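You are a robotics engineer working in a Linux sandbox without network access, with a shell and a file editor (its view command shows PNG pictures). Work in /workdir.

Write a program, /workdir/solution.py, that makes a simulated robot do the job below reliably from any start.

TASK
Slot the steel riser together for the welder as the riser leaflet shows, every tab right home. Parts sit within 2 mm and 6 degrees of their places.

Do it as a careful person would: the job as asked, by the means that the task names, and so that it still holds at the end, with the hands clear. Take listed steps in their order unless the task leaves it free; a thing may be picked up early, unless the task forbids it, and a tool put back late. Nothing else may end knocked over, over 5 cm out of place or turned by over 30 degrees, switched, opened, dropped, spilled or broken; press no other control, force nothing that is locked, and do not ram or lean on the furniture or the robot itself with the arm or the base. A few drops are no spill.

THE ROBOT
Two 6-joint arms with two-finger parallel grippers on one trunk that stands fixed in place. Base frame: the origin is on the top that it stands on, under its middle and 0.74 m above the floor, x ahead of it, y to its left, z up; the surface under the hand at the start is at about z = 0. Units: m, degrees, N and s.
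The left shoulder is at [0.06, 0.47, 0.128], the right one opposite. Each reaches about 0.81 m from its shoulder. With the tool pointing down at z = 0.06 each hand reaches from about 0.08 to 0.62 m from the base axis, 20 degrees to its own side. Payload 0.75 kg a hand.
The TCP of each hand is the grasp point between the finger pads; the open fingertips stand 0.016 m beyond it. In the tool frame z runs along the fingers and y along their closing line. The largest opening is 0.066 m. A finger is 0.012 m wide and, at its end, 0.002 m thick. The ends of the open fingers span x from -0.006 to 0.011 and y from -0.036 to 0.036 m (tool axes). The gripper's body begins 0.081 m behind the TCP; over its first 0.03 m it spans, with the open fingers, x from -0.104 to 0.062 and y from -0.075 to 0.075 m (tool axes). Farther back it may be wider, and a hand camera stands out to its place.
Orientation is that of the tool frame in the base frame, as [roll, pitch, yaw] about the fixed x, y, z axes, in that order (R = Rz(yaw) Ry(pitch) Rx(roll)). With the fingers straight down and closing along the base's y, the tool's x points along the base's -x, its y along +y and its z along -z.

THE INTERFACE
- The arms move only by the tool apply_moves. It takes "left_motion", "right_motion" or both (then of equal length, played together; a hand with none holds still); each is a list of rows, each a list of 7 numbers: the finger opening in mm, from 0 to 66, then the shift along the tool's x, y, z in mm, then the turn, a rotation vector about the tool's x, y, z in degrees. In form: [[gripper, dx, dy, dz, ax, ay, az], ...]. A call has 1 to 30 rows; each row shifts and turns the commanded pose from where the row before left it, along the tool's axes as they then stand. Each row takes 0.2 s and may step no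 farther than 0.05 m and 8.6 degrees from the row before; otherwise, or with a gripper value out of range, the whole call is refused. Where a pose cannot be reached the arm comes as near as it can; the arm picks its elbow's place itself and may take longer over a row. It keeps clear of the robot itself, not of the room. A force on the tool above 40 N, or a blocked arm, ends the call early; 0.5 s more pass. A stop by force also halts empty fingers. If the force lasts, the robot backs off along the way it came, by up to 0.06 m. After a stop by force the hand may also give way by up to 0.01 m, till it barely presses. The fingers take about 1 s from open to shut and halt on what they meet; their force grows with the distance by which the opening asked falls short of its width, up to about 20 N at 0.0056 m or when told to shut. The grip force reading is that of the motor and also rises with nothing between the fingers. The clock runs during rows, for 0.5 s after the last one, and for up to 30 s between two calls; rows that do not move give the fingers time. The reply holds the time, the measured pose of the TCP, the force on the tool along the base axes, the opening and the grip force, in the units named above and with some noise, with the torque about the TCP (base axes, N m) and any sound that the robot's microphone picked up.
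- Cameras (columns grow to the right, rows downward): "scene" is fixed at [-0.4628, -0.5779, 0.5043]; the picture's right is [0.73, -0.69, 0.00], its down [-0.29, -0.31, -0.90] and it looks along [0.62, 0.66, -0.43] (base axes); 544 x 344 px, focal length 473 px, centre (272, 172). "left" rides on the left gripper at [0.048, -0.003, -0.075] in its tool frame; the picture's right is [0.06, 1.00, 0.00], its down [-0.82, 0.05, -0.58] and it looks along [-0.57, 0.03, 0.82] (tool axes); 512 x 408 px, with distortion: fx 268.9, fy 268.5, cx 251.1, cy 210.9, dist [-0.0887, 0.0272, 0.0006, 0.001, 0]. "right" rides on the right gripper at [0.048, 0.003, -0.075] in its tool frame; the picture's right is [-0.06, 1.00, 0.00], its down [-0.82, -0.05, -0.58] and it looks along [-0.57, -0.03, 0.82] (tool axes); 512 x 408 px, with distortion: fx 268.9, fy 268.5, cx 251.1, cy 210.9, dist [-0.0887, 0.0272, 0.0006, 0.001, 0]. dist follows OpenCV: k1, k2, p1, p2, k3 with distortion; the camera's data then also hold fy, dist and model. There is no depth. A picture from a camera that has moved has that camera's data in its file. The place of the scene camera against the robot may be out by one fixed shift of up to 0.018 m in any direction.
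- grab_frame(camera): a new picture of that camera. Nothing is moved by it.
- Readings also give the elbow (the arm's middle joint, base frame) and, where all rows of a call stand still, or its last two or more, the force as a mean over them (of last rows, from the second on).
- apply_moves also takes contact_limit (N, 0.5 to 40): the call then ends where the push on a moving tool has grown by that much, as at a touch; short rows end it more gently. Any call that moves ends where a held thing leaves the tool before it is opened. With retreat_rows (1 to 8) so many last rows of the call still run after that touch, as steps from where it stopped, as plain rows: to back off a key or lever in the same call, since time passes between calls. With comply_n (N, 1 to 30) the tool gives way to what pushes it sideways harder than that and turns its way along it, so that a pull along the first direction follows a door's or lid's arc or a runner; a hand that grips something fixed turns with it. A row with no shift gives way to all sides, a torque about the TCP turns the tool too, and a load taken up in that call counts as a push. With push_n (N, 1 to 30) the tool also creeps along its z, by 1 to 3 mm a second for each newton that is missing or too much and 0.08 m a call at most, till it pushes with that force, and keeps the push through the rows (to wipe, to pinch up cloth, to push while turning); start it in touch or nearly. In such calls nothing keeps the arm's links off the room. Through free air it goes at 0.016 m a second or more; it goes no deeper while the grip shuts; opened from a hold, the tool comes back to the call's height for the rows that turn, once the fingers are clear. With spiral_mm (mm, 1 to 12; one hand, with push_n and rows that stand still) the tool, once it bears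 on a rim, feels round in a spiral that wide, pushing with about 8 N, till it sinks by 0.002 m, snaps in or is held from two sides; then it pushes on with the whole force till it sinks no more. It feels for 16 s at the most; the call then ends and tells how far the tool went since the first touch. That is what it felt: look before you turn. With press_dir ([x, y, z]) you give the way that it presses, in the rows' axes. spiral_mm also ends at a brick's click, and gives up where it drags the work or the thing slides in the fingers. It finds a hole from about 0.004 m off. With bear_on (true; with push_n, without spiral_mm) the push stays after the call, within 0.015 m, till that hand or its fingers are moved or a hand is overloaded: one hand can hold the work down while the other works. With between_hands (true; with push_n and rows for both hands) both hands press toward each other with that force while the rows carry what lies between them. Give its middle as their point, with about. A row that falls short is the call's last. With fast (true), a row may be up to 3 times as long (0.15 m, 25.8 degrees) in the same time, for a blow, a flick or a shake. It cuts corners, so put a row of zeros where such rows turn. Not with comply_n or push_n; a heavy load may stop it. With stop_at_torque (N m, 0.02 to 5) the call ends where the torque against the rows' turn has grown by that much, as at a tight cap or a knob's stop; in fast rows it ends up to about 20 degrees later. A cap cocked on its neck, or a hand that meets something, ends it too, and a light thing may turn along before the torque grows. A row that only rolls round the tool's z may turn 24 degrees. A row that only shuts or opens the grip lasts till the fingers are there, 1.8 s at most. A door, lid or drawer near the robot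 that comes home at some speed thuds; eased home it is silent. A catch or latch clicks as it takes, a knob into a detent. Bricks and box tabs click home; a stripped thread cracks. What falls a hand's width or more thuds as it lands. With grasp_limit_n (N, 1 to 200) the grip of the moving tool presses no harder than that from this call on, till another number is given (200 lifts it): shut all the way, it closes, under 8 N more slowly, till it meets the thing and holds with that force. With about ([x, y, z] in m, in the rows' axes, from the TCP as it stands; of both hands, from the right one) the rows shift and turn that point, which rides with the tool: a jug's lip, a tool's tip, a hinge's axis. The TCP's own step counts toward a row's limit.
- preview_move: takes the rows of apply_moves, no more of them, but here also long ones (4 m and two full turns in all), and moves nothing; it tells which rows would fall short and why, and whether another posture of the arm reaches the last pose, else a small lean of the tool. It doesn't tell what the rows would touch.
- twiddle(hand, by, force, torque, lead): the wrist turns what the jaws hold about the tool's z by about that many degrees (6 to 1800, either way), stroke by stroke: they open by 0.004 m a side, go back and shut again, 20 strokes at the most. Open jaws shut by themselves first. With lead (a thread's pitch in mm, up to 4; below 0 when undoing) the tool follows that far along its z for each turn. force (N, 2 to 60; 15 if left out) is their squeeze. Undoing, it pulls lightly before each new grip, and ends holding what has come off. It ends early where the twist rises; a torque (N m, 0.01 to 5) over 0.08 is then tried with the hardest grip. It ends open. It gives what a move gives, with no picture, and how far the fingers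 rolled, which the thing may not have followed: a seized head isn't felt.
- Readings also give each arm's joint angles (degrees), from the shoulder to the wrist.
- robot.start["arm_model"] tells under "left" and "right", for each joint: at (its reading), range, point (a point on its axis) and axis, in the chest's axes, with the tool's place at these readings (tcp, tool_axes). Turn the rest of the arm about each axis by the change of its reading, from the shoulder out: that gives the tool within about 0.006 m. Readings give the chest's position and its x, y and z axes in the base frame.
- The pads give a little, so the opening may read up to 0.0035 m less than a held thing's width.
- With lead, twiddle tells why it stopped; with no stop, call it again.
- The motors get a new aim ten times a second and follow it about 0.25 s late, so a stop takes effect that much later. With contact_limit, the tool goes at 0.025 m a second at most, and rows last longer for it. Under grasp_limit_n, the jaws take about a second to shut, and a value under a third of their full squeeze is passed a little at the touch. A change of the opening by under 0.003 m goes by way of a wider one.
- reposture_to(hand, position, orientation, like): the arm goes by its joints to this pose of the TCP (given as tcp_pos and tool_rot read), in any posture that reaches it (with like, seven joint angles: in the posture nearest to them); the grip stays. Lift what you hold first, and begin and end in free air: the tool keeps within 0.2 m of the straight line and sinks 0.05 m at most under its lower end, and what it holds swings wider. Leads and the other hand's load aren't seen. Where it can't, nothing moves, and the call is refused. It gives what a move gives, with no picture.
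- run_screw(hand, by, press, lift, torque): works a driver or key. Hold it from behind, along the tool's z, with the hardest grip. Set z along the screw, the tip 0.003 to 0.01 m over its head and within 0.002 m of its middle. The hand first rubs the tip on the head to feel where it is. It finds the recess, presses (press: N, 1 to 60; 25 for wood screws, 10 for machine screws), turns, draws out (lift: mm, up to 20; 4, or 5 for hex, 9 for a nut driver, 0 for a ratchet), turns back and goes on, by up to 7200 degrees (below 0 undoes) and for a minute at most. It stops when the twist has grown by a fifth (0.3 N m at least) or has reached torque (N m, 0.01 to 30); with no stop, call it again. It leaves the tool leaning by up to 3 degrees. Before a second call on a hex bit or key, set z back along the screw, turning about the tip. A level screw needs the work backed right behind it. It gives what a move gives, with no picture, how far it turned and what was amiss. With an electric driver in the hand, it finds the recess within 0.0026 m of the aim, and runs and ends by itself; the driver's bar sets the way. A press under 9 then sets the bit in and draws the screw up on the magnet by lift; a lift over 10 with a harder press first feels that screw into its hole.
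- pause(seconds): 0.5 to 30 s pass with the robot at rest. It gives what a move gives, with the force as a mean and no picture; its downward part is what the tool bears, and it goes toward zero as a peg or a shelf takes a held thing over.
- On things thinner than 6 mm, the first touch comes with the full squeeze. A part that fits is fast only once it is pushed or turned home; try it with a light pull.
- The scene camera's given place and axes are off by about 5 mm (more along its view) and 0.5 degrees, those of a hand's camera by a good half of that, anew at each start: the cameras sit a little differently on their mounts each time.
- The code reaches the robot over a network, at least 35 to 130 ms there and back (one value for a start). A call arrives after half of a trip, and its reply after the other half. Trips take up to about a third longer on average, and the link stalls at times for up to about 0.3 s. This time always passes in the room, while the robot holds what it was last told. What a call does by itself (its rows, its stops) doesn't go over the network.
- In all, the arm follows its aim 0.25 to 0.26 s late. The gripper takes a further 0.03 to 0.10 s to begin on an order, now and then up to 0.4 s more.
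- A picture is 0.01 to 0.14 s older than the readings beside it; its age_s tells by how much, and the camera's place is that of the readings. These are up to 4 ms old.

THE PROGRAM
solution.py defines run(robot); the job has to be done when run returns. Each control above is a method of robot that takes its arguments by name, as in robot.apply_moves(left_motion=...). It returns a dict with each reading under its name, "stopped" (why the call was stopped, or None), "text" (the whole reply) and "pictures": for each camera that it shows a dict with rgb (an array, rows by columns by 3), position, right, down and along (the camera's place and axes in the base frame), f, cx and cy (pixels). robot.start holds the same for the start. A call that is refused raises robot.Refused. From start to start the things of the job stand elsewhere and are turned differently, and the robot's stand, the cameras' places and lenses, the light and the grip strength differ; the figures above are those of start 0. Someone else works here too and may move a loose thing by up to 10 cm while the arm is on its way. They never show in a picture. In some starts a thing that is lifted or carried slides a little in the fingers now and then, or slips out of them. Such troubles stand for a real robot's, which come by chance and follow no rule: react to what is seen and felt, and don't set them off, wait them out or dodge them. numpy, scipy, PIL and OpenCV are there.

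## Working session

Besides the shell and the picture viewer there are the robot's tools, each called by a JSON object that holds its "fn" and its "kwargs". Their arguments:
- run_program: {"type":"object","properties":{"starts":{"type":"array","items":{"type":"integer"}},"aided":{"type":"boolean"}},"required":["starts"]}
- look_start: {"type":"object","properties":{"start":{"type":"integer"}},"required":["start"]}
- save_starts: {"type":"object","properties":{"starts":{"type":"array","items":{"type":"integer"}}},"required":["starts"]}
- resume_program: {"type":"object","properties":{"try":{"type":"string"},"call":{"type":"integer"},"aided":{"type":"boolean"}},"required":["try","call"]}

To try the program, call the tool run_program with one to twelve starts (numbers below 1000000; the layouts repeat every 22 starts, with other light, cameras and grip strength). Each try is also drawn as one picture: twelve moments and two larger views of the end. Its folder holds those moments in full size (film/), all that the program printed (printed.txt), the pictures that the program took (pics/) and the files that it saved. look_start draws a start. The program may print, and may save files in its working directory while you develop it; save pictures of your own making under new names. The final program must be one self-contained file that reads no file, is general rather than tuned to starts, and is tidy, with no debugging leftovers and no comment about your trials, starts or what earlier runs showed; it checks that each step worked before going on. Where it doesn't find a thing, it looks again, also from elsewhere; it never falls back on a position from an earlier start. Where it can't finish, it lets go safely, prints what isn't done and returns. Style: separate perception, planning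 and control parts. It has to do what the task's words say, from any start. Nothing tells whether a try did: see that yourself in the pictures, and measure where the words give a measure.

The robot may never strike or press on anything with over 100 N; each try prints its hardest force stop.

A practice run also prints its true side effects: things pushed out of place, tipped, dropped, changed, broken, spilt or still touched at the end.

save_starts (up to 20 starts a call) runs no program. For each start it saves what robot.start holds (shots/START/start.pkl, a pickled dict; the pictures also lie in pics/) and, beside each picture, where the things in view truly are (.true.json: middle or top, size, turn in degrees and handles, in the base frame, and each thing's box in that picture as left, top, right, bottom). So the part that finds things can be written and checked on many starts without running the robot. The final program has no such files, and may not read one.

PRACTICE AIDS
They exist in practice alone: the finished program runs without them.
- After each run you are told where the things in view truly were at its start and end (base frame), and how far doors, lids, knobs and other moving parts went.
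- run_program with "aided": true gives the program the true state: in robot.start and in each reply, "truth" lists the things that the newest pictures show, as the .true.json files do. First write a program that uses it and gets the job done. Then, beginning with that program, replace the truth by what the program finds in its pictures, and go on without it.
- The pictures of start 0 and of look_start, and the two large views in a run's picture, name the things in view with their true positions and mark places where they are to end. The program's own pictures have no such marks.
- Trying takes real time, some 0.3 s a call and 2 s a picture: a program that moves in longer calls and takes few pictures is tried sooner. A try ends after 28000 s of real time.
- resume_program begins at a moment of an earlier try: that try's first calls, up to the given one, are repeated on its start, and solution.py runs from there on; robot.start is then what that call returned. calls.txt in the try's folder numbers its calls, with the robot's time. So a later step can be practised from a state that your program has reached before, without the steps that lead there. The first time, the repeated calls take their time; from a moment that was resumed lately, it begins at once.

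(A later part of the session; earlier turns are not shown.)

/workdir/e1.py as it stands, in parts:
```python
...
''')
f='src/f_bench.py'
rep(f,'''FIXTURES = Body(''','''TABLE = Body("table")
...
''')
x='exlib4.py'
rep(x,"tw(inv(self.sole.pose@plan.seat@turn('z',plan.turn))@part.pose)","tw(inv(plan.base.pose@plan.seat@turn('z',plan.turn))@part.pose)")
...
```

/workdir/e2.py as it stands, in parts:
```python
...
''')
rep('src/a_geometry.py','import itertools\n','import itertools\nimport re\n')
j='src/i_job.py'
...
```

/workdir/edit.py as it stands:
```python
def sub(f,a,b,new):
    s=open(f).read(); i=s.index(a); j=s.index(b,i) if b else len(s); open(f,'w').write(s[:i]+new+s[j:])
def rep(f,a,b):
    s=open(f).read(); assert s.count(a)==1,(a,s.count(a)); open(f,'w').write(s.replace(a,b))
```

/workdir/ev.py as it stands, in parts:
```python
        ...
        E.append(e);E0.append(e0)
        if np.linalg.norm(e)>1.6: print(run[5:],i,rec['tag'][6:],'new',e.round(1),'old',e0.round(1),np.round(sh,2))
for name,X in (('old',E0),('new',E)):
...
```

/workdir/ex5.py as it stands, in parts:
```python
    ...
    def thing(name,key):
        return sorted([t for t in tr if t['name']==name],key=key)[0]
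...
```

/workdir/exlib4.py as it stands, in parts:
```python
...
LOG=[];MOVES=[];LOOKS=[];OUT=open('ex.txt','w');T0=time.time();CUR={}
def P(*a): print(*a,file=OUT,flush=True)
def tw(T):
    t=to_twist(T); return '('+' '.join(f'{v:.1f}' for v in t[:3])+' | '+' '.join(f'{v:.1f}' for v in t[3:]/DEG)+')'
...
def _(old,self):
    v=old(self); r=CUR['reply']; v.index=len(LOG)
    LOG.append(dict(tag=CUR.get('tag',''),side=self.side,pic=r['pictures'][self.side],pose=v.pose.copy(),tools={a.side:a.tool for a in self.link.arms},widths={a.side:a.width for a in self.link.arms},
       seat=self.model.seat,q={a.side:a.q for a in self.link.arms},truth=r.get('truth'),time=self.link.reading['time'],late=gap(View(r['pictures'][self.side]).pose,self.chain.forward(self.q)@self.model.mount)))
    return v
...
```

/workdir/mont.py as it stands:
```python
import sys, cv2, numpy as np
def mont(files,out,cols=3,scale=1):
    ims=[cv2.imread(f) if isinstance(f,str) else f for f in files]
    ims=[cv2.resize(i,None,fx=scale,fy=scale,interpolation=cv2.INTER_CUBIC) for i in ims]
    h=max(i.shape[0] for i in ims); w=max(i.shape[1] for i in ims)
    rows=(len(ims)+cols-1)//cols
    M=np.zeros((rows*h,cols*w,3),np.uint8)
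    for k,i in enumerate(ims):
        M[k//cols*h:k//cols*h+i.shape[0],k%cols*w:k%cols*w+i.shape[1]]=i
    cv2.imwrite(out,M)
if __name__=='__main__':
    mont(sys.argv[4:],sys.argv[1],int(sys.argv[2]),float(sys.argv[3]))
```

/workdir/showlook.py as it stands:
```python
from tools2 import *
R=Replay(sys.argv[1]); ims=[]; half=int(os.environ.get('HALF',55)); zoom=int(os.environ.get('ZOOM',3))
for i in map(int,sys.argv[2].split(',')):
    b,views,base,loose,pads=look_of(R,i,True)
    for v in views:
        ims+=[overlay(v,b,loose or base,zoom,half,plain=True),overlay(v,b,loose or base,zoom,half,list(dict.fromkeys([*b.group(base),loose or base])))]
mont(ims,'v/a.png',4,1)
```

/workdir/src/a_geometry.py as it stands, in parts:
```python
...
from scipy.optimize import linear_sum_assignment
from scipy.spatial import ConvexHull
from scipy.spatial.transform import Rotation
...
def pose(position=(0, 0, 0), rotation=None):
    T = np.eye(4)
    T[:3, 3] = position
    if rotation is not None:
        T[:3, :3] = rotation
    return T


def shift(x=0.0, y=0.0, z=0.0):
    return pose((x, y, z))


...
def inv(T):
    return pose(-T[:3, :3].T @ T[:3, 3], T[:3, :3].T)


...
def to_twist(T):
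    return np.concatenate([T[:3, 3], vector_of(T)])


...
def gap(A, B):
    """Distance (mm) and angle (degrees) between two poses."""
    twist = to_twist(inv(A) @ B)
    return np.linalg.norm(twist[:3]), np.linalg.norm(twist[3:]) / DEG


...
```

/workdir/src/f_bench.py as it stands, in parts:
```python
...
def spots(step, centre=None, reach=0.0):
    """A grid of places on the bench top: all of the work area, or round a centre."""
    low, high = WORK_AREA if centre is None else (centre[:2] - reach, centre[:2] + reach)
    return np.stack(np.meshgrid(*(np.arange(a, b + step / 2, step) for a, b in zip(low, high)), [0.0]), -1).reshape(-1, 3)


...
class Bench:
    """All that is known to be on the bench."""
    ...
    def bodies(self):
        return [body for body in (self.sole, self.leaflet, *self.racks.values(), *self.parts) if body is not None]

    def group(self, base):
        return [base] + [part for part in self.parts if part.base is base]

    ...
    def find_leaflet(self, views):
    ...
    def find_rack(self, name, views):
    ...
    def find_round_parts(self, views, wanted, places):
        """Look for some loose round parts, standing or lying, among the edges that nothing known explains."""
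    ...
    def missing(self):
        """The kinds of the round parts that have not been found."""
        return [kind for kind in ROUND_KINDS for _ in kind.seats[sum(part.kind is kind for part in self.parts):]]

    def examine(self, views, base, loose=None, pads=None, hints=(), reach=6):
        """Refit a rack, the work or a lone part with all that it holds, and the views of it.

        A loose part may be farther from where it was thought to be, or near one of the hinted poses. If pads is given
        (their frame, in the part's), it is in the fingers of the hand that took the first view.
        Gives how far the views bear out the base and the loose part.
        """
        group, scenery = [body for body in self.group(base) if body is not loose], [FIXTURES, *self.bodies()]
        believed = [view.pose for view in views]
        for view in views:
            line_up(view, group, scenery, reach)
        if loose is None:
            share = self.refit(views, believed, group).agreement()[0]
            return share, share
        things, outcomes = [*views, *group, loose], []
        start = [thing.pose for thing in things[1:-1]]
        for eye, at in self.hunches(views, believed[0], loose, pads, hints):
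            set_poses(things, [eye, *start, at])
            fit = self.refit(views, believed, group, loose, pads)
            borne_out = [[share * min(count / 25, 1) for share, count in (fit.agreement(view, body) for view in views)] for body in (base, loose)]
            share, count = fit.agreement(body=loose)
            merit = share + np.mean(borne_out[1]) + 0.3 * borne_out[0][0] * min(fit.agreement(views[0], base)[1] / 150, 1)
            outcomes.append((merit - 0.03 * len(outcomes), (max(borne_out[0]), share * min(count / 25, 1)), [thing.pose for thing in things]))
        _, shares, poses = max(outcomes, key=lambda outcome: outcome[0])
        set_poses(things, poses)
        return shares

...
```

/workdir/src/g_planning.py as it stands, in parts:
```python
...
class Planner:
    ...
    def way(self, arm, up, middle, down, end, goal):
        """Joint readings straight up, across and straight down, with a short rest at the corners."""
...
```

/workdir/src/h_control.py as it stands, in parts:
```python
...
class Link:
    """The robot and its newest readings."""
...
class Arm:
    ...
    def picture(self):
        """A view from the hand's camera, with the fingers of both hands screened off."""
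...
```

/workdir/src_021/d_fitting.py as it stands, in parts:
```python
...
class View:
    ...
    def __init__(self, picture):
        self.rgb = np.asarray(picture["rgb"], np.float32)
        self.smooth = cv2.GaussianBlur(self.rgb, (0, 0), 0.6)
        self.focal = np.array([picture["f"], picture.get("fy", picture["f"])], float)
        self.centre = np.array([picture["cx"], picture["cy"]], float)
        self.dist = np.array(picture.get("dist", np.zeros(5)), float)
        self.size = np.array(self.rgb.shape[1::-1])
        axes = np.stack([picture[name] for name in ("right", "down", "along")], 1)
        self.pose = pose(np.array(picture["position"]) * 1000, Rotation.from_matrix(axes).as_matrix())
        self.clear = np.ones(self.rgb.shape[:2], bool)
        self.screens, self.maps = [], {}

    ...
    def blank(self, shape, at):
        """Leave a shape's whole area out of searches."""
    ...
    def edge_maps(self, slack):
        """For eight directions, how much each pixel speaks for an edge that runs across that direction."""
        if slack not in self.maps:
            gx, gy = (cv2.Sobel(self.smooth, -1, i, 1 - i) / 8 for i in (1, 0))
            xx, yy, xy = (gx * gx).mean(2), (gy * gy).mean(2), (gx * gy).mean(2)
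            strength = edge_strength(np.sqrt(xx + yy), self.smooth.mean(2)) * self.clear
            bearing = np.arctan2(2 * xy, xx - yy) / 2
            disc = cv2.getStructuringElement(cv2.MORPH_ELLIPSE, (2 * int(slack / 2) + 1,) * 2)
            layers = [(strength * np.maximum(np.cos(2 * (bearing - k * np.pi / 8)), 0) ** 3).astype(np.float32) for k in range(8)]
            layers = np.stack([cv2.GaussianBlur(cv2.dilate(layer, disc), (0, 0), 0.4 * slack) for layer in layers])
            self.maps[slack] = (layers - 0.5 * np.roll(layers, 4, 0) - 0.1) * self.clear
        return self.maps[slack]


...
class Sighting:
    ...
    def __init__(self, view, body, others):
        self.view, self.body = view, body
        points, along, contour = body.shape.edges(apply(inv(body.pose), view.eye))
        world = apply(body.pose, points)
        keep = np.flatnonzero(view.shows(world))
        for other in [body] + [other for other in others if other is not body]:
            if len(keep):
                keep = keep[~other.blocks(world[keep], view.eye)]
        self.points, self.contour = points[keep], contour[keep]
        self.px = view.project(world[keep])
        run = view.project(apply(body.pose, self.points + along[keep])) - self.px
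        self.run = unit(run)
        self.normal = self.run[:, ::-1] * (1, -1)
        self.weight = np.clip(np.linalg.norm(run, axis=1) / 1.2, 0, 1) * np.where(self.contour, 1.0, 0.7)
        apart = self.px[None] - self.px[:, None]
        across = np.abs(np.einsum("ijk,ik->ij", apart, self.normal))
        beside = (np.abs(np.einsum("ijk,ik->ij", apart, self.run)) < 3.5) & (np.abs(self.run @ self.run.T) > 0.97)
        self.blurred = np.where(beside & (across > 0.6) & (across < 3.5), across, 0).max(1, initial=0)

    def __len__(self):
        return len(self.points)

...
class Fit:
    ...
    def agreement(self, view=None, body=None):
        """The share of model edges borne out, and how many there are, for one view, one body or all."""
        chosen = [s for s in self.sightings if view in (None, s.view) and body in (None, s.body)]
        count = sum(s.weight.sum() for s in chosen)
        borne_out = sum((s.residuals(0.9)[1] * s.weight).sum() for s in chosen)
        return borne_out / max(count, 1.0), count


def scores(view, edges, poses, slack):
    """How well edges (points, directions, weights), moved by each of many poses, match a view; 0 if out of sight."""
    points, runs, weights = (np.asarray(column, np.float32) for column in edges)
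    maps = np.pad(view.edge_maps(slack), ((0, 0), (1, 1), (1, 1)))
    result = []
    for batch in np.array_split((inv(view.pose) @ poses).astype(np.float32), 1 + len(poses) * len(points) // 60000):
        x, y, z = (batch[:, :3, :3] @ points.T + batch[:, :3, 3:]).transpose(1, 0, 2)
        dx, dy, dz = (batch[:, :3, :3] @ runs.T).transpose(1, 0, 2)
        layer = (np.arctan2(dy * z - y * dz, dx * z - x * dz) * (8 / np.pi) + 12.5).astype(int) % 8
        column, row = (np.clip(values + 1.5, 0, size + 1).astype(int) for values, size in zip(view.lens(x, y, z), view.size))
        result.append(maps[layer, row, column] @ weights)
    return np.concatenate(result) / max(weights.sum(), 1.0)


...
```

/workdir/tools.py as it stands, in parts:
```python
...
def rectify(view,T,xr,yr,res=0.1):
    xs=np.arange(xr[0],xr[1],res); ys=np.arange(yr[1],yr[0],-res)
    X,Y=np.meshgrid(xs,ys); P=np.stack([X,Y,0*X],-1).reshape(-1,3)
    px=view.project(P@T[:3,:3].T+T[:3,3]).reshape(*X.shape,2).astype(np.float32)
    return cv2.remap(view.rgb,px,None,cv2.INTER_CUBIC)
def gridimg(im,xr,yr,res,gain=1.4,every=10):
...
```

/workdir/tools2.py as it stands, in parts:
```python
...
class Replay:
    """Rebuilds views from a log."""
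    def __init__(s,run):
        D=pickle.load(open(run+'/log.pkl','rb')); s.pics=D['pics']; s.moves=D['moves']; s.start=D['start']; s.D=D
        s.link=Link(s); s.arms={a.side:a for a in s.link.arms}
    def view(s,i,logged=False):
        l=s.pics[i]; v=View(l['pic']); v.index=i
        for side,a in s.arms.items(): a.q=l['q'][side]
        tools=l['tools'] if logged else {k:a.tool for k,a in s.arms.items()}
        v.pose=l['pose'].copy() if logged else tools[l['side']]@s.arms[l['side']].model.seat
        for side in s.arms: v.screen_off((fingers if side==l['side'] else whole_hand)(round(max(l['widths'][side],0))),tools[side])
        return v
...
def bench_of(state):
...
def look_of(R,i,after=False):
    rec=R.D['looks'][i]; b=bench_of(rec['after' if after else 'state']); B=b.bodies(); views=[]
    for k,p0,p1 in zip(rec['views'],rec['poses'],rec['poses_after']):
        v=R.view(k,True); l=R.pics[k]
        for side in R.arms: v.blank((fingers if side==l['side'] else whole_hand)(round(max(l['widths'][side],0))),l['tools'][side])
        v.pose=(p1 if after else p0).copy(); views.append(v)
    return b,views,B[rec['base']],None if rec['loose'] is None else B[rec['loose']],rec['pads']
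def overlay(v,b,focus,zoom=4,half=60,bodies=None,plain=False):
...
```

```bash
cd /workdir && cat tools.py && ls runs | tail -30 && du -sh runs && free -m && nproc && df -h /workdir | tail -1
```

```text
import os
import pickle,sys,glob,os
import numpy as np, cv2
from mont import mont
np.set_printoptions(precision=2,suppress=True,linewidth=170)
def loadsrc(g,upto='zzz'):
    for f in sorted(glob.glob('/workdir/src/*.py')):
        if os.path.basename(f)[0]<=upto: exec(compile(open(f).read(),f,'exec'),g)
def overlay(view,sights,scale=3,crop=None,gain=1.4,rot=False):
    im=cv2.resize(np.clip(view.rgb[...,::-1]*gain,0,255).astype(np.uint8),None,fx=scale,fy=scale,interpolation=cv2.INTER_CUBIC)
    allp=[]
    for s in sights:
        if s.view is not view or not len(s): continue
        if not hasattr(s,'found'): s.measure(2)
        e,sup,local=s.residuals(0.9)
        px=(view.pixels(local)+0.5)*scale-0.5; allp.append(px)
        for p,u in zip(px,sup):
            cv2.circle(im,(int(round(p[0]*4)),int(round(p[1]*4))),4 if scale>=2 else 2,(0,255,0) if u>0.4 else (0,0,255),-1,shift=2)
    if crop=='auto' and allp:
        a=np.concatenate(allp); lo=np.maximum(a.min(0)-30,0).astype(int); hi=(a.max(0)+30).astype(int)
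        im=im[lo[1]:hi[1],lo[0]:hi[0]]
    elif crop is not None and crop!='auto': im=im[crop[1]*scale:crop[3]*scale,crop[0]*scale:crop[2]*scale]
    return cv2.rotate(im,cv2.ROTATE_180) if rot else im
def rectify(view,T,xr,yr,res=0.1):
    xs=np.arange(xr[0],xr[1],res); ys=np.arange(yr[1],yr[0],-res)
    X,Y=np.meshgrid(xs,ys); P=np.stack([X,Y,0*X],-1).reshape(-1,3)
    px=view.project(P@T[:3,:3].T+T[:3,3]).reshape(*X.shape,2).astype(np.float32)
    return cv2.remap(view.rgb,px,None,cv2.INTER_CUBIC)
def gridimg(im,xr,yr,res,gain=1.4,every=10):
    im=np.clip(im[...,::-1]*gain,0,255).astype(np.uint8).copy()
    for x in range(int(np.ceil(xr[0]/every))*every,int(xr[1])+1,every):
        u=int(round((x-xr[0])/res)); cv2.putText(im,str(x),(u-8,12),0,0.4,(255,255,0))
        for y in range(int(np.ceil(yr[0]/every))*every,int(yr[1])+1,every):
            v=int(round((yr[1]-y)/res)); cv2.drawMarker(im,(u,v),(255,255,0),0,7)
    for y in range(int(np.ceil(yr[0]/every))*every,int(yr[1])+1,every):
        cv2.putText(im,str(y),(2,int(round((yr[1]-y)/res))+4),0,0.4,(255,255,0))
    return im
def darkmask(view):
    g=cv2.GaussianBlur(view.rgb.max(2),(0,0),1)
    m=np.zeros(g.shape,np.uint8)
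    for poly in ([(0,185),(170,143),(175,175),(90,408),(0,408)],[(512,185),(322,143),(318,175),(400,408),(512,408)]): cv2.fillPoly(m,[np.array(poly)],1)
    view.clear=m==0
017_start7
018_start1
018_start4
018_start7
019_start4
020_start4
021_start1
021_start11
021_start14
021_start20
021_start4
021_start7
022_start20
022_start4
022_start7
023_start4
024_start4
025_start4
026_start1
026_start11
026_start16
026_start18
026_start20
026_start21
026_start22
026_start24
026_start28
026_start30
026_start35
026_start7
3.0G	runs
               total        used        free      shared  buff/cache   available
Mem:            3987         354        3061          13         802        3633
Swap:              0           0           0
2
/dev/vda        252G  4.4G   77G   6% /
```

```bash
cd /workdir && cp -r src src_026 && cat > mem.py <<'EOF'
"""Replay the survey's search from a log; time and peak memory."""
from tools2 import *
import resource,time
def rss(): return resource.getrusage(resource.RUSAGE_SELF).ru_maxrss/1024
def survey_views(R):
    idx=[i for i,l in enumerate(R.pics) if l['tag']=='survey']
    for a,e in zip(R.link.arms,R.D['errors']): a.model.errors=e.copy()
    out=[]
    for side in ('left','right'):
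        ii=[i for i in idx if R.pics[i]['side']==side]
        for i in ii[:1]+ii[5:]:
            l=R.pics[i]; v=R.view(i)
            for s,a in R.arms.items(): v.blank((fingers if s==side else whole_hand)(round(l['widths'][s])),a.tool)
            out.append(v)
    return out
if __name__=='__main__':
  for run in sys.argv[1:]:
    R=Replay(run); views=survey_views(R); st=R.D['looks'][0]['state']; R.pics=R.D=None
    print('loaded',rss(),len(views)); t=time.time()
    b=Bench(); b.sole=bench_of(st).sole
    b.find_rack("plate rack", views[1:] + views[:1]); print(rss(),time.time()-t)
    b.find_rack("bush rack", views[::-1]); print(rss(),time.time()-t)
    b.find_leaflet(views); print(rss(),time.time()-t)
    b.find_round_parts(views,b.missing(),spots(3)); print(rss(),time.time()-t)
    print([(x.name[-6:],x.pose[:3,3].round().tolist()) for x in b.bodies()])
EOF
python mem.py runs/026_start11; python -c "
import resource,cv2,numpy,scipy.optimize,scipy.spatial;print(resource.getrusage(0).ru_maxrss/1024)"; ls -la runs/026_start11 | head -20
```

```text
loaded 278.09375 12
418.87109375 11.466689825057983
418.87109375 16.427255392074585
418.87109375 22.68267321586609
418.87109375 47.547173261642456
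[(' plate', [131.0, 51.0, 12.0]), ('eaflet', [313.0, -37.0, 2.0]), ('e rack', [172.0, 265.0, 0.0]), ('h rack', [132.0, -174.0, 0.0]), (' plate', [193.0, 330.0, 16.0]), (' plate', [179.0, 286.0, 16.0]), ('ss web', [166.0, 243.0, 16.0]), ('ss web', [152.0, 199.0, 16.0]), ('gusset', [134.0, -112.0, 16.0]), ('gusset', [134.0, -158.0, 16.0]), (' plate', [198.0, -158.0, 17.0]), ('t bush', [160.0, -324.0, 11.0]), ('l boss', [111.0, -284.0, 15.0]), ('t bush', [-9.0, -154.0, 11.0]), (' pilot', [282.0, -248.0, 12.0])]
89.08203125
total 104304
drwxr-xr-x  4 agent agent      4096 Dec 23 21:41 .
drwxr-xr-x 62 agent agent      4096 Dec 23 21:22 ..
-rw-r--r--  1 agent agent     17020 Jan  1  1970 calls.txt
-rw-r--r--  1 agent agent     20202 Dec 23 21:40 ex.txt
drwxr-xr-x  2 agent agent      4096 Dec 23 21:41 film
-rw-r--r--  1 agent agent   1606675 Jan  1  1970 film.png
-rw-r--r--  1 agent agent 105018866 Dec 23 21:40 log.pkl
drwxr-xr-x  2 agent agent     12288 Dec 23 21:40 pics
-rw-r--r--  1 agent agent         0 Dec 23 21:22 printed.txt
-rw-r--r--  1 agent agent    102695 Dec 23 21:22 solution.py
```

```bash
cd /workdir && python - <<'EOF'
from edit import *
f='src/d_fitting.py'
rep(f,'''        self.rgb = np.asarray(picture["rgb"], np.float32)
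        self.smooth = cv2.GaussianBlur(self.rgb, (0, 0), 0.6)
''','''        self.rgb = np.asarray(picture["rgb"])
        self.smooth = cv2.GaussianBlur(self.rgb.astype(np.float32), (0, 0), 0.6)
''')
rep(f,'''        """For eight directions, how much each pixel speaks for an edge that runs across that direction."""''',
'''        """For eight directions, how much (in percent) each pixel speaks for an edge across it; with a blank border."""''')
rep(f,'''            self.maps[slack] = (layers - 0.5 * np.roll(layers, 4, 0) - 0.1) * self.clear
''','''            percent = np.round(100 * (layers - 0.5 * np.roll(layers, 4, 0) - 0.1) * self.clear)
            self.maps[slack] = np.pad(percent.astype(np.int8), ((0, 0), (1, 1), (1, 1)))
''')
rep(f,'''    maps = np.pad(view.edge_maps(slack), ((0, 0), (1, 1), (1, 1)))
    result = []
''','''    maps, result = view.edge_maps(slack), []
''')
rep(f,'''        result.append(maps[layer, row, column] @ weights)
    return np.concatenate(result) / max(weights.sum(), 1.0)''','''        result.append(maps[layer, row, column].astype(np.float32) @ weights)
    return np.concatenate(result) / max(weights.sum(), 1.0) / 100''')
sub(f,'''        apart = self.px[None] - self.px[:, None]''','''    def __len__(self):''','''        pairs = KDTree(self.px).query_pairs(5, output_type="ndarray")
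        i, j = np.concatenate([pairs, pairs[:, ::-1]]).T
        across, beyond = (np.abs(((self.px[j] - self.px[i]) * way[i]).sum(1)) for way in (self.normal, self.run))
        beside = (beyond < 3.5) & (across > 0.6) & (across < 3.5) & (np.abs((self.run[i] * self.run[j]).sum(1)) > 0.97)
        self.blurred = np.zeros(len(keep))  # how far off a parallel edge is that runs into this one
        np.maximum.at(self.blurred, i[beside], across[beside])

''')
rep('src/a_geometry.py','import ConvexHull','import ConvexHull, KDTree')
EOF
python mem.py runs/026_start11; cat > mem2.py <<'EOF'
from mem import *
import tracemalloc
R=Replay(sys.argv[1]); tracemalloc.start(); views=survey_views(R); st=R.D['looks'][0]['state']
b=Bench(); b.sole=bench_of(st).sole
for f in (lambda:b.find_rack("plate rack", views[1:] + views[:1]),lambda:b.find_rack("bush rack", views[::-1]),lambda:b.find_leaflet(views),lambda:b.find_round_parts(views,b.missing(),spots(3))):
    f(); print(np.array(tracemalloc.get_traced_memory())/1e6); tracemalloc.reset_peak()
EOF
python mem2.py runs/026_start11
```

```text
loaded 247.30078125 12
250.44921875 3.7337727546691895
250.44921875 6.57495641708374
256.79296875 11.373323678970337
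261.265625 27.677995920181274
[(' plate', [131.0, 51.0, 12.0]), ('eaflet', [313.0, -37.0, 2.0]), ('e rack', [172.0, 265.0, 0.0]), ('h rack', [132.0, -174.0, 0.0]), (' plate', [193.0, 330.0, 16.0]), (' plate', [179.0, 286.0, 16.0]), ('ss web', [166.0, 243.0, 16.0]), ('ss web', [152.0, 199.0, 16.0]), ('gusset', [134.0, -112.0, 16.0]), ('gusset', [134.0, -158.0, 16.0]), (' plate', [198.0, -158.0, 17.0]), ('t bush', [160.0, -324.0, 11.0]), ('l boss', [111.0, -284.0, 15.0]), ('t bush', [-9.0, -154.0, 11.0]), (' pilot', [282.0, -248.0, 12.0])]
[36.18 91.69]
[39.66 95.17]
[ 73.39 111.73]
[ 70.03 119.01]
```

```bash
cd /workdir && python - <<'EOF'
from edit import *
rep('exlib4.py',"pic=r['pictures'][self.side],","pic=stash(r['pictures'][self.side]),")
rep('exlib4.py',"def tw(T):","""RGB=open('rgb.bin','wb')
def stash(p):
    RGB.write(np.ascontiguousarray(p['rgb'],np.uint8).tobytes()); RGB.flush(); return dict(p,rgb=len(LOG))
def tw(T):""")
rep('tools2.py',"        s.link=Link(s);","""        if os.path.exists(run+'/rgb.bin'):
            mm=np.memmap(run+'/rgb.bin',np.uint8,'r').reshape(-1,408,512,3)
            for l in s.pics: l['pic']['rgb']=mm[l['pic']['rgb']]
        s.link=Link(s);""")
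EOF
grep -A22 'PICK.*top plate' runs/026_start24/ex.txt | cut -c1-220; python showlook.py runs/026_start24 67,69
```

```text
PICK [559s #574] top plate right [ 195.8 -159.4   17.3] seat sole plate [ 0.  0. 60.] lean 1 price 7
  look 63 [566s #576] 0.83 0.83 h1 cam 0.2 moved (-0.2 -0.0 -0.2 | -0.6 0.5 -0.6) cpu 0.2
    creep 0.8,-0.8,2.2/0.4 0.3,0.6,1.7/0.3 0.9,-0.9,2.3/0.4 0.2,-0.8,2.2/0.4
  look 64 [569s #581] 0.74 0.74 h1 cam 0.2 moved (0.2 0.0 -0.0 | -0.3 0.1 -0.1) cpu 0.2
    creep -1.3,0.9,-0.1/0.7 -0.7,0.2,1.9/0.3 0.3,0.2,0.3/0.3 0.4,0.5,1.1/0.3
  take [574s #586] width 55.8 (0.5 0.0 1.1 | 0.0 -0.2 0.0)
    creep -0.7,-1.3,-1.9/0.3 -0.3,-0.6,-0.7/0.2 0.1,0.4,-1.0/0.2
PLACE [577s #590]
  look 65 [589s #595] 0.82 0.72 h2 cam 1.5 1.8 slip (-1.7 -0.1 0.4 | -0.1 -0.6 -0.6) seat (-1.6 2.9 17.0 | -0.2 0.6 1.6) cpu 1.3
    creep 4.2,0.6,0.3/0.1
  look 66 [591s #598] 0.81 0.74 h2 cam 0.2 0.6 slip (-0.1 0.3 -0.1 | 0.0 0.3 0.5) seat (-0.1 -3.9 20.6 | -0.4 0.2 -1.0) cpu 1.5
    sink True -1.1,-0.2,3.3f4 -1.6,-0.8,-1.5f3
  look 67 [594s #602] 0.81 0.73 h2 cam 0.9 0.3 slip (0.1 -0.3 0.1 | -0.0 -0.3 -0.5) seat (-1.4 1.5 10.0 | 0.6 0.0 1.0) cpu 1.5
    creep 0.2,0.1,-0.2/0.4
  look 68 [597s #605] 0.81 0.74 h2 cam 0.6 0.1 slip (-0.0 -0.0 0.0 | 0.0 0.0 0.0) seat (-0.3 -0.2 12.3 | 0.3 0.1 0.1) cpu 1.5
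    sink False 0.3,0.8,11.1f3 -0.1,0.8,10.7f2 -0.4,-0.3,9.0f3 -0.3,0.1,8.6f5 -0.1,0.3,6.4f6 -0.2,-0.2,3.4f6 -0.4,-0.2,2.0f10 -0.2,0.3,2.0f8 -0.2,0.4,1.9f9 -0.1,0.4,1.9f15 -0.1,0.3,2.0f2
  look 69 [607s #618] 0.81 0.71 h1 cam 0.7 0.3 slip (0.2 0.0 -0.2 | -0.2 0.1 0.0) seat (-0.3 0.5 0.3 | -0.0 -0.6 0.4) cpu 0.7
    creep 0.6,1.7,9.1/1.1 -0.1,1.0,2.3/0.6 -0.2,0.8,-0.2/0.6
  look 70 [613s #625] 0.81 0.74 h2 cam 0.4 0.2 seat (-0.8 0.6 0.3 | 0.2 -0.4 0.3) cpu 1.5
HOME [613s #625] top plate [1.  0.3 0.5]
PICK [617s #627] tall boss right [ 137.5 -339.1    9.5] seat sole plate [ 0.  0. 68.] lean 0 price 10
  look 71 [620s #629] 0.76 0.76 h1 cam 0.2 moved (0.2 -0.1 0.1 | 0.1 -0.1 0.7) cpu 0.1
    creep -0.8,-1.5,-1.5/0.6 -0.3,0.4,1.2/0.6 -0.4,0.2,1.4/0.5 -0.3,0.6,2.3/0.4 0.2,-0.1,-0.1/0.6
```

View /workdir/v/a.png

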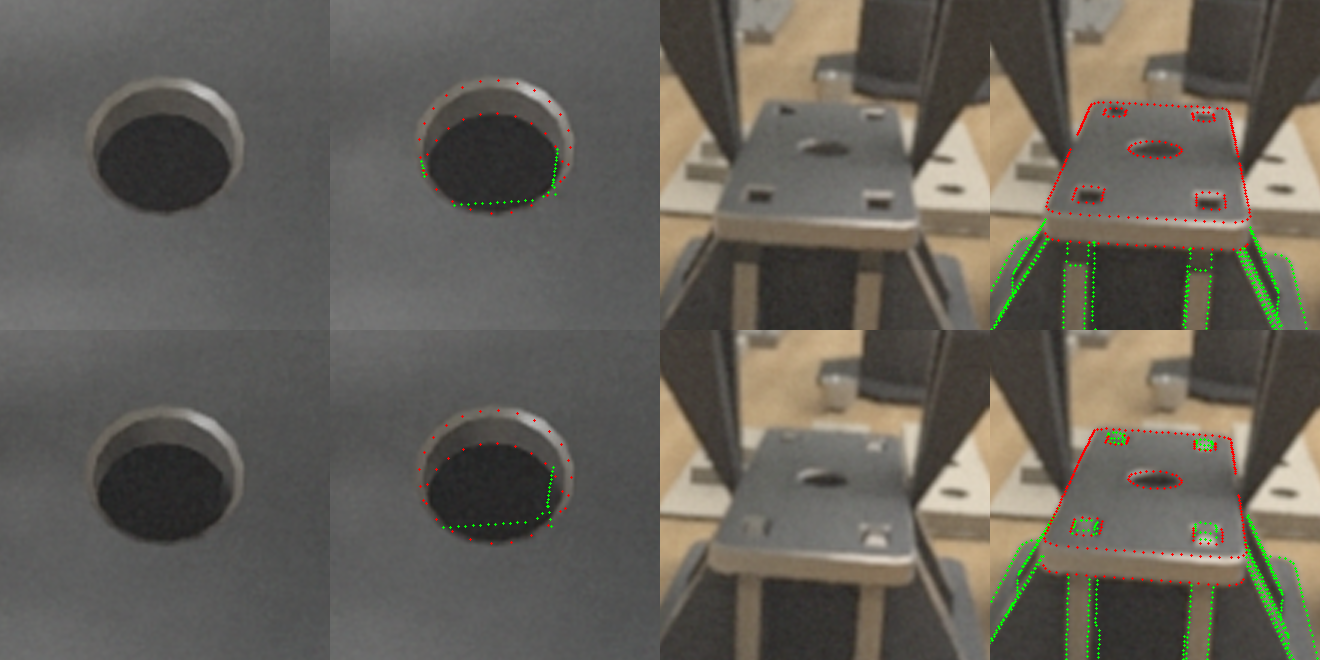

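```bash
cd /workdir && HALF=200 ZOOM=1 python showlook.py runs/026_start24 69 && cat > n14.py <<'EOF'
from tools2 import *
R=Replay(sys.argv[1]); i=int(sys.argv[2]); rec=R.D['looks'][i]
b,views,base,loose,pads=look_of(R,i)
old=Bench.refit
def refit(self,views,believed,group,loose=None,pads=None):
    s0=to_twist(inv(self.sole.pose)@loose.pose); c0=gap(views[0].pose,believed[0])
    f=old(self,views,believed,group,loose,pads)
    print('start',s0[:3],'cam',np.round(c0,1),'->',to_twist(inv(self.sole.pose)@loose.pose)[:3],'cam',[np.round(gap(v.pose,p),1) for v,p in zip(views,believed)],[[np.round(f.agreement(v,x),2) for v in views] for x in (group[0],loose)],[np.round(f.agreement(v),2) for v in views])
    return f
Bench.refit=refit
print(b.examine(views,base,loose,pads,rec['hints']),to_twist(inv(b.sole.pose)@loose.pose)[:3])
EOF
python n14.py runs/026_start24 69
```

```text
start [-0.09  0.14 60.54] cam [0. 0.] -> [-0.31  0.52 60.28] cam [array([0.7, 0.2]), array([0.3, 0.1])] [[array([ 0.73, 47.63]), array([  0.81, 119.02])], [array([  0.69, 206.7 ]), array([  0.75, 110.95])]] [array([  0.65, 466.69]), array([  0.76, 733.03])]
start [-5.08  1.12 58.49] cam [5.5 0. ] -> [-3.61  0.56 59.58] cam [array([1.9, 0.4]), array([1.3, 0.2])] [[array([ 0.68, 49.47]), array([  0.83, 119.05])], [array([  0.72, 193.3 ]), array([  0.77, 105.02])]] [array([  0.53, 477.  ]), array([  0.77, 752.05])]
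(np.float64(0.827858922501867), np.float64(0.7418706409205859)) [-3.61  0.56 59.58]
```

View /workdir/v/a.png

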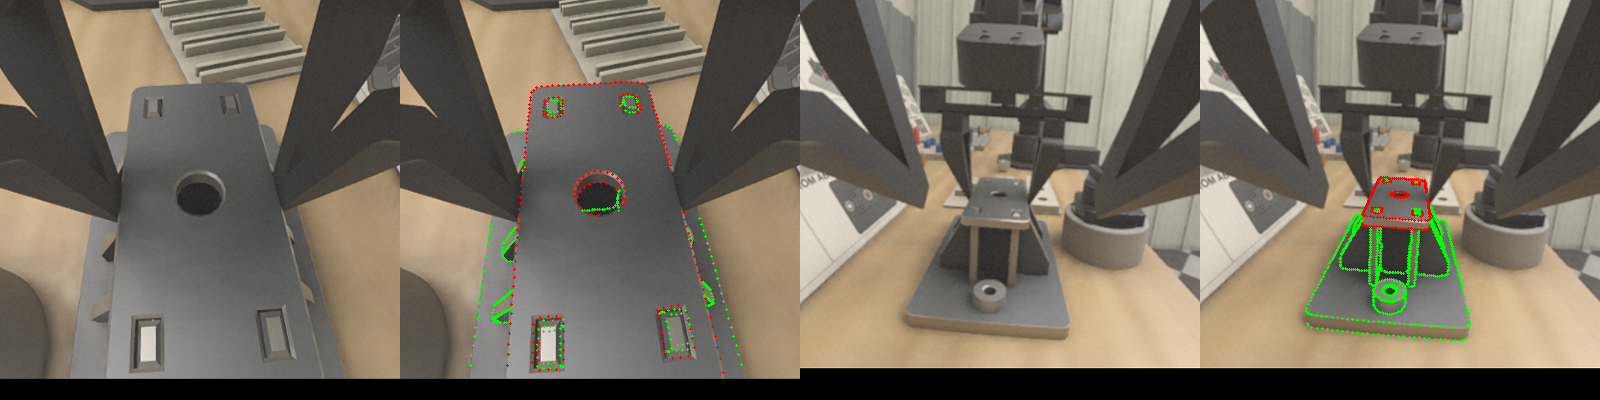

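```bash
cd /workdir && python - <<'EOF'
from edit import *
f='src/f_bench.py'
sub(f,'''            share, count = fit.agreement(body=loose)
''','''        _, shares, poses''','''            share, count = fit.agreement(body=loose)
            merit = np.mean(borne_out[1]) + sum(fit.agreement(view)[0] for view in views) / 2 + share / 2
            merit -= 0.015 * gap(views[0].pose, believed[0])[0] + 0.02 * len(outcomes)
            outcomes.append((merit, (max(borne_out[0]), share * min(count / 25, 1)), [thing.pose for thing in things]))
''')
rep('ev.py',"if np.linalg.norm(e)>1.6:","if np.linalg.norm(e)>float(os.environ.get('E',1.6)):")
EOF
(E=0 python ev.py top 1 runs/026_start{11,18,20,24} > v/e1.txt &  E=0 python ev.py top 1 runs/026_start{28,22,35} runs/02[2345]_* > v/e2.txt; wait); cat v/e1.txt v/e2.txt
```

```text
026_start11 62 top plate new [-1.5 -0.2  0.2] old [-1.5 -0.2  0.2] [0.84 0.73]
026_start11 63 top plate new [-0.3  0.2  0.2] old [-0.3  0.2  0.2] [0.83 0.76]
026_start11 64 top plate new [-0.8  0.2  0.5] old [-0.8  0.2  0.5] [0.84 0.76]
026_start11 65 top plate new [-0.9  0.9  0.5] old [-0.9  0.9  0.5] [0.83 0.74]
026_start11 66 top plate new [-1.5 -0.2  0.1] old [-1.5 -0.2  0.1] [0.82 0.75]
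026_start18 63 top plate new [ 0.5  0.5 -0.2] old [-0.8  1.3 -0.9] [0.75 0.68]
026_start18 64 top plate new [-1.3  2.4 -0.6] old [-1.3  2.4 -0.6] [0.64 0.7 ]
026_start18 65 top plate new [-0.2  2.3 -0.7] old [1.1 1.1 0.4] [0.71 0.69]
026_start18 66 top plate new [1.2 1.2 0.6] old [1.2 1.2 0.6] [0.66 0.68]
026_start18 67 top plate new [0.6 1.1 0.1] old [-0.3  2.2 -0.4] [0.73 0.69]
026_start18 68 top plate new [0.1 1.7 0.3] old [-0.1  0.6  0.8] [0.66 0.54]
026_start18 69 top plate new [0.  1.6 0.5] old [1.  0.5 1. ] [0.73 0.66]
026_start18 70 top plate new [ 0.2  1.  -0.4] old [-0.1  1.4 -0.5] [0.67 0.72]
026_start18 71 top plate new [0.4 0.8 0.4] old [0.4 0.8 0.4] [0.74 0.68]
026_start20 65 top plate new [-0.1  0.1  0.2] old [-0.1  0.1  0.2] [0.84 0.7 ]
026_start20 66 top plate new [-0.  -0.   0.7] old [-0.  -0.   0.7] [0.82 0.7 ]
026_start20 67 top plate new [-0.7  0.5  0.2] old [-0.7  0.5  0.2] [0.84 0.72]
026_start20 68 top plate new [-0.9  0.1  0.2] old [-0.9  0.1  0.2] [0.85 0.71]
026_start20 69 top plate new [-0.5  0.6  0.3] old [-0.5  0.7  0.7] [0.84 0.72]
026_start20 70 top plate new [-0.7  0.5  0.5] old [-0.7  0.5  0.5] [0.83 0.68]
026_start24 65 top plate new [-0.5 -0.1  1. ] old [-0.5 -0.1  1. ] [0.82 0.72]
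026_start24 66 top plate new [-0.1  0.2  0.6] old [-0.1  0.2  0.6] [0.81 0.74]
026_start24 67 top plate new [-0.4  0.4  0. ] old [-0.4  0.4  0. ] [0.81 0.73]
026_start24 68 top plate new [-0.2 -0.2  0.3] old [-0.2 -0.2  0.3] [0.81 0.74]
026_start24 69 top plate new [-0.4  0.5  0.3] old [-0.4  0.5  0.3] [0.81 0.71]
026_start24 70 top plate new [-0.8  0.6  0.3] old [-0.8  0.6  0.3] [0.81 0.74]
old 26 median 1.06 p90 1.77 >1.6: 4 >3: 0 [-0.38  0.51  0.28]
new 26 median 0.97 p90 1.77 >1.6: 5 >3: 0 [-0.33  0.48  0.27]
cpu per look 4.16
026_start28 64 top plate new [0.2 0.5 0.8] old [0.2 0.5 0.8] [0.68 0.7 ]
026_start28 65 top plate new [0.8 0.8 0.2] old [0.8 0.8 0.2] [0.74 0.71]
026_start28 66 top plate new [-0.5  1.2 -0.5] old [ 0.9  0.9 -0.3] [0.72 0.73]
026_start28 67 top plate new [0.8 0.8 0.1] old [0.8 0.8 0.1] [0.73 0.72]
026_start28 68 top plate new [0.5 0.2 0.3] old [0.5 0.2 0.3] [0.74 0.7 ]
026_start22 64 top plate new [ 1.3  1.2 -0.1] old [ 1.2  1.2 -0.1] [0.81 0.77]
026_start22 65 top plate new [1.4 0.4 0.1] old [ 1.   0.7 -6.8] [0.77 0.77]
026_start22 66 top plate new [-0.1  3.2 -0.7] old [ 0.3  2.  -7.8] [0.73 0.76]
026_start22 67 top plate new [-0.8  1.3 -0.4] old [-0.8  1.3 -0.4] [0.73 0.75]
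026_start22 68 top plate new [-0.4  0.7  0.4] old [-2.2 -2.   5.6] [0.7  0.76]
026_start22 69 top plate new [-0.2  1.2 -0.1] old [-4.4 -2.9 10.1] [0.75 0.75]
026_start22 70 top plate new [-3.3 -5.2  3.4] old [-6.4 -2.7  9.9] [0.72 0.67]
026_start22 71 top plate new [-3.6 -5.7  4.1] old [-9.1 -3.8 13.7] [0.72 0.67]
026_start22 72 top plate new [-9.4 -4.  12.6] old [-13.4  -4.7  18.4] [0.84 0.58]
026_start22 73 top plate new [-13.4  -4.8  19.1] old [-17.2  -0.   14.4] [0.71 0.55]
026_start35 68 top plate new [1.  0.9 0.7] old [1.  0.9 0.7] [0.79 0.72]
026_start35 69 top plate new [0.5 0.4 0.9] old [0.5 0.4 0.9] [0.77 0.76]
026_start35 70 top plate new [1.1 1.4 0. ] old [0.3 1.3 0. ] [0.78 0.73]
026_start35 71 top plate new [-0.1  0.6  0.4] old [-0.1  0.6  0.4] [0.78 0.75]
026_start35 72 top plate new [-0.4  0.8  0.2] old [-0.4  0.8  0.2] [0.78 0.74]
026_start35 73 top plate new [-0.   1.1 -0. ] old [-0.6  0.4  0.6] [0.77 0.75]
026_start35 74 top plate new [-0.5  1.1 -0.3] old [-1.5  3.5  7.4] [0.77 0.73]
026_start35 75 top plate new [0.  1.6 0.3] old [-1.7  6.9 -0.4] [0.64 0.73]
026_start35 76 top plate new [-3.9  6.9 -1.7] old [-6.3 10.9 -3.9] [0.63 0.67]
026_start35 77 top plate new [-7.  10.5 -3.6] old [ 0.6 12.4 -4.9] [0.63 0.69]
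026_start35 78 top plate new [-4.2 10.4 -3.8] old [ 0.4 10.9 -1.6] [0.62 0.67]
026_start35 79 top plate new [-4.5  7.3 -2.4] old [ 0.3 10.8 -1. ] [0.62 0.69]
026_start35 80 top plate new [-4.3  7.1 -3.2] old [ 0.1  9.4 -1.6] [0.63 0.69]
026_start35 81 top plate new [-5.   6.3 -2.6] old [-1.2 12.4 -6.3] [0.63 0.7 ]
026_start35 82 top plate new [-0.9 11.7 -6.3] old [ -0.7  14.6 -12.9] [0.62 0.64]
026_start35 83 top plate new [-0.8 12.2 -9.1] old [-0.7 12.4 -9.4] [0.64 0.51]Traceback (most recent call last):
  File "/workdir/ev.py", line 15, in <module>
    R=Replay(run)
  File "/workdir/tools2.py", line 18, in __init__
    D=pickle.load(open(run+'/log.pkl','rb')); s.pics=D['pics']; s.moves=D['moves']; s.start=D['start']; s.D=D
                  ~~~~^^^^^^^^^^^^^^^^^^^^^
FileNotFoundError: [Errno 2] No such file or directory: 'runs/022_start20/log.pkl'
```

```bash
cd /workdir && cat > n15.py <<'EOF'
from tools2 import *
R=Replay(sys.argv[1]); i=int(sys.argv[2]); rec=R.D['looks'][i]
b,views,base,loose,pads=look_of(R,i); print(b.examine(views,base,loose,pads,rec['hints']),to_twist(inv(b.sole.pose)@loose.pose))
ims=[]
for v,(z,h) in zip(views,((2,190),(4,95))):
    ims+=[overlay(v,b,loose,z,h,plain=True),overlay(v,b,loose,z,h,list(dict.fromkeys([*b.group(base),loose])))]
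mont(ims,'v/a.png',2,1)
EOF
python n15.py runs/026_start18 64
```

```text
(np.float64(0.6439350925175599), np.float64(0.6995748143958133)) [-0.35 -2.59 78.4  -0.01  0.01 -0.01]
```

View /workdir/v/a.png

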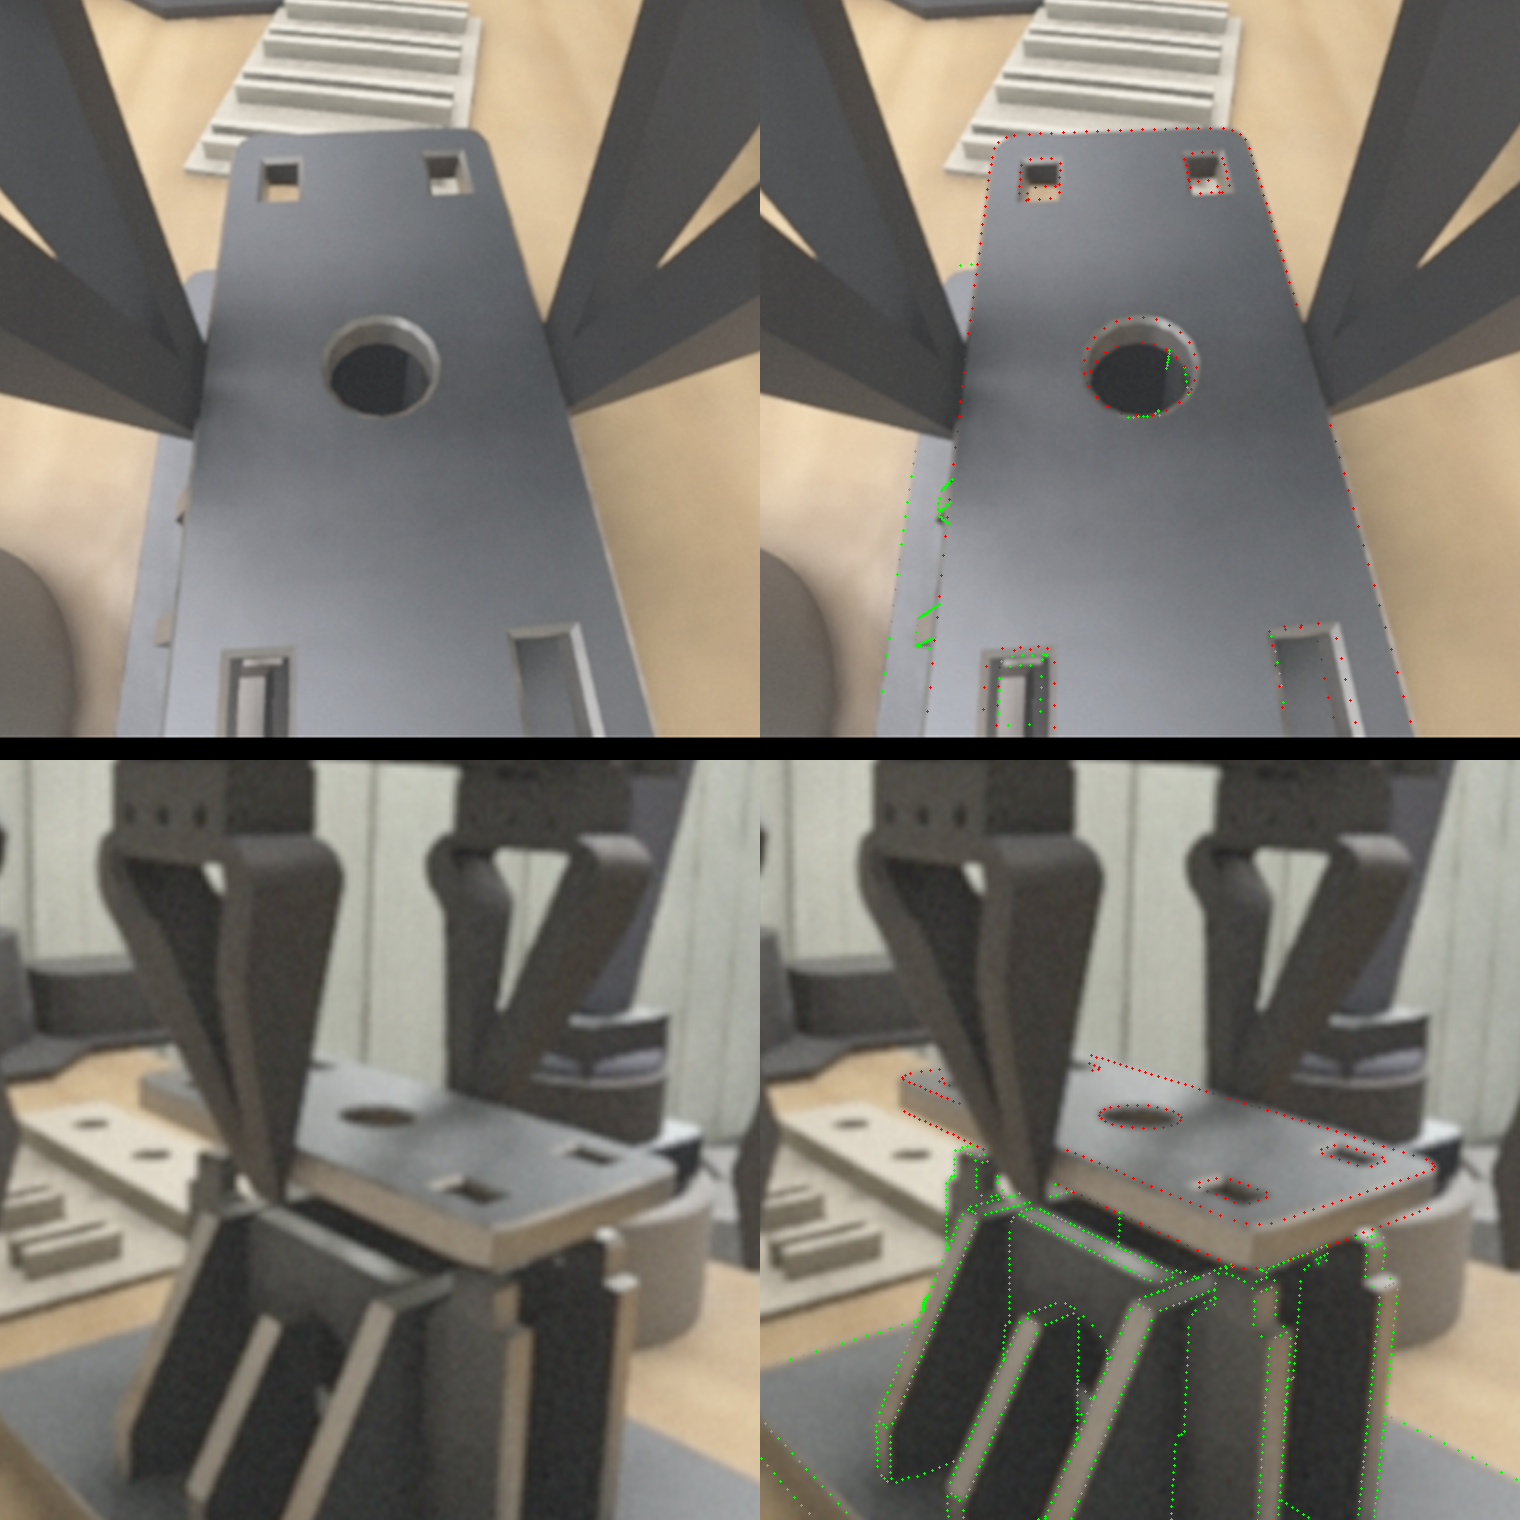

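```bash
cd /workdir && cat > n16.py <<'EOF'
from tools2 import *
ims=[]
for run,i in (('runs/026_start24',68),('runs/026_start20',67)):
    R=Replay(run); b,views,base,loose,pads=look_of(R,i,True)
    T=loose.pose@shift(0,0,8)
    xr,yr=(-66,66),(-33,33)
    im=rectify(views[0],T,xr,yr,0.09).astype(float); ims.append(gridimg(im,xr,yr,0.09,1.4,5))
mont(ims,'v/a.png',1,1)
EOF
python n16.py
```

```text
(no output)
```

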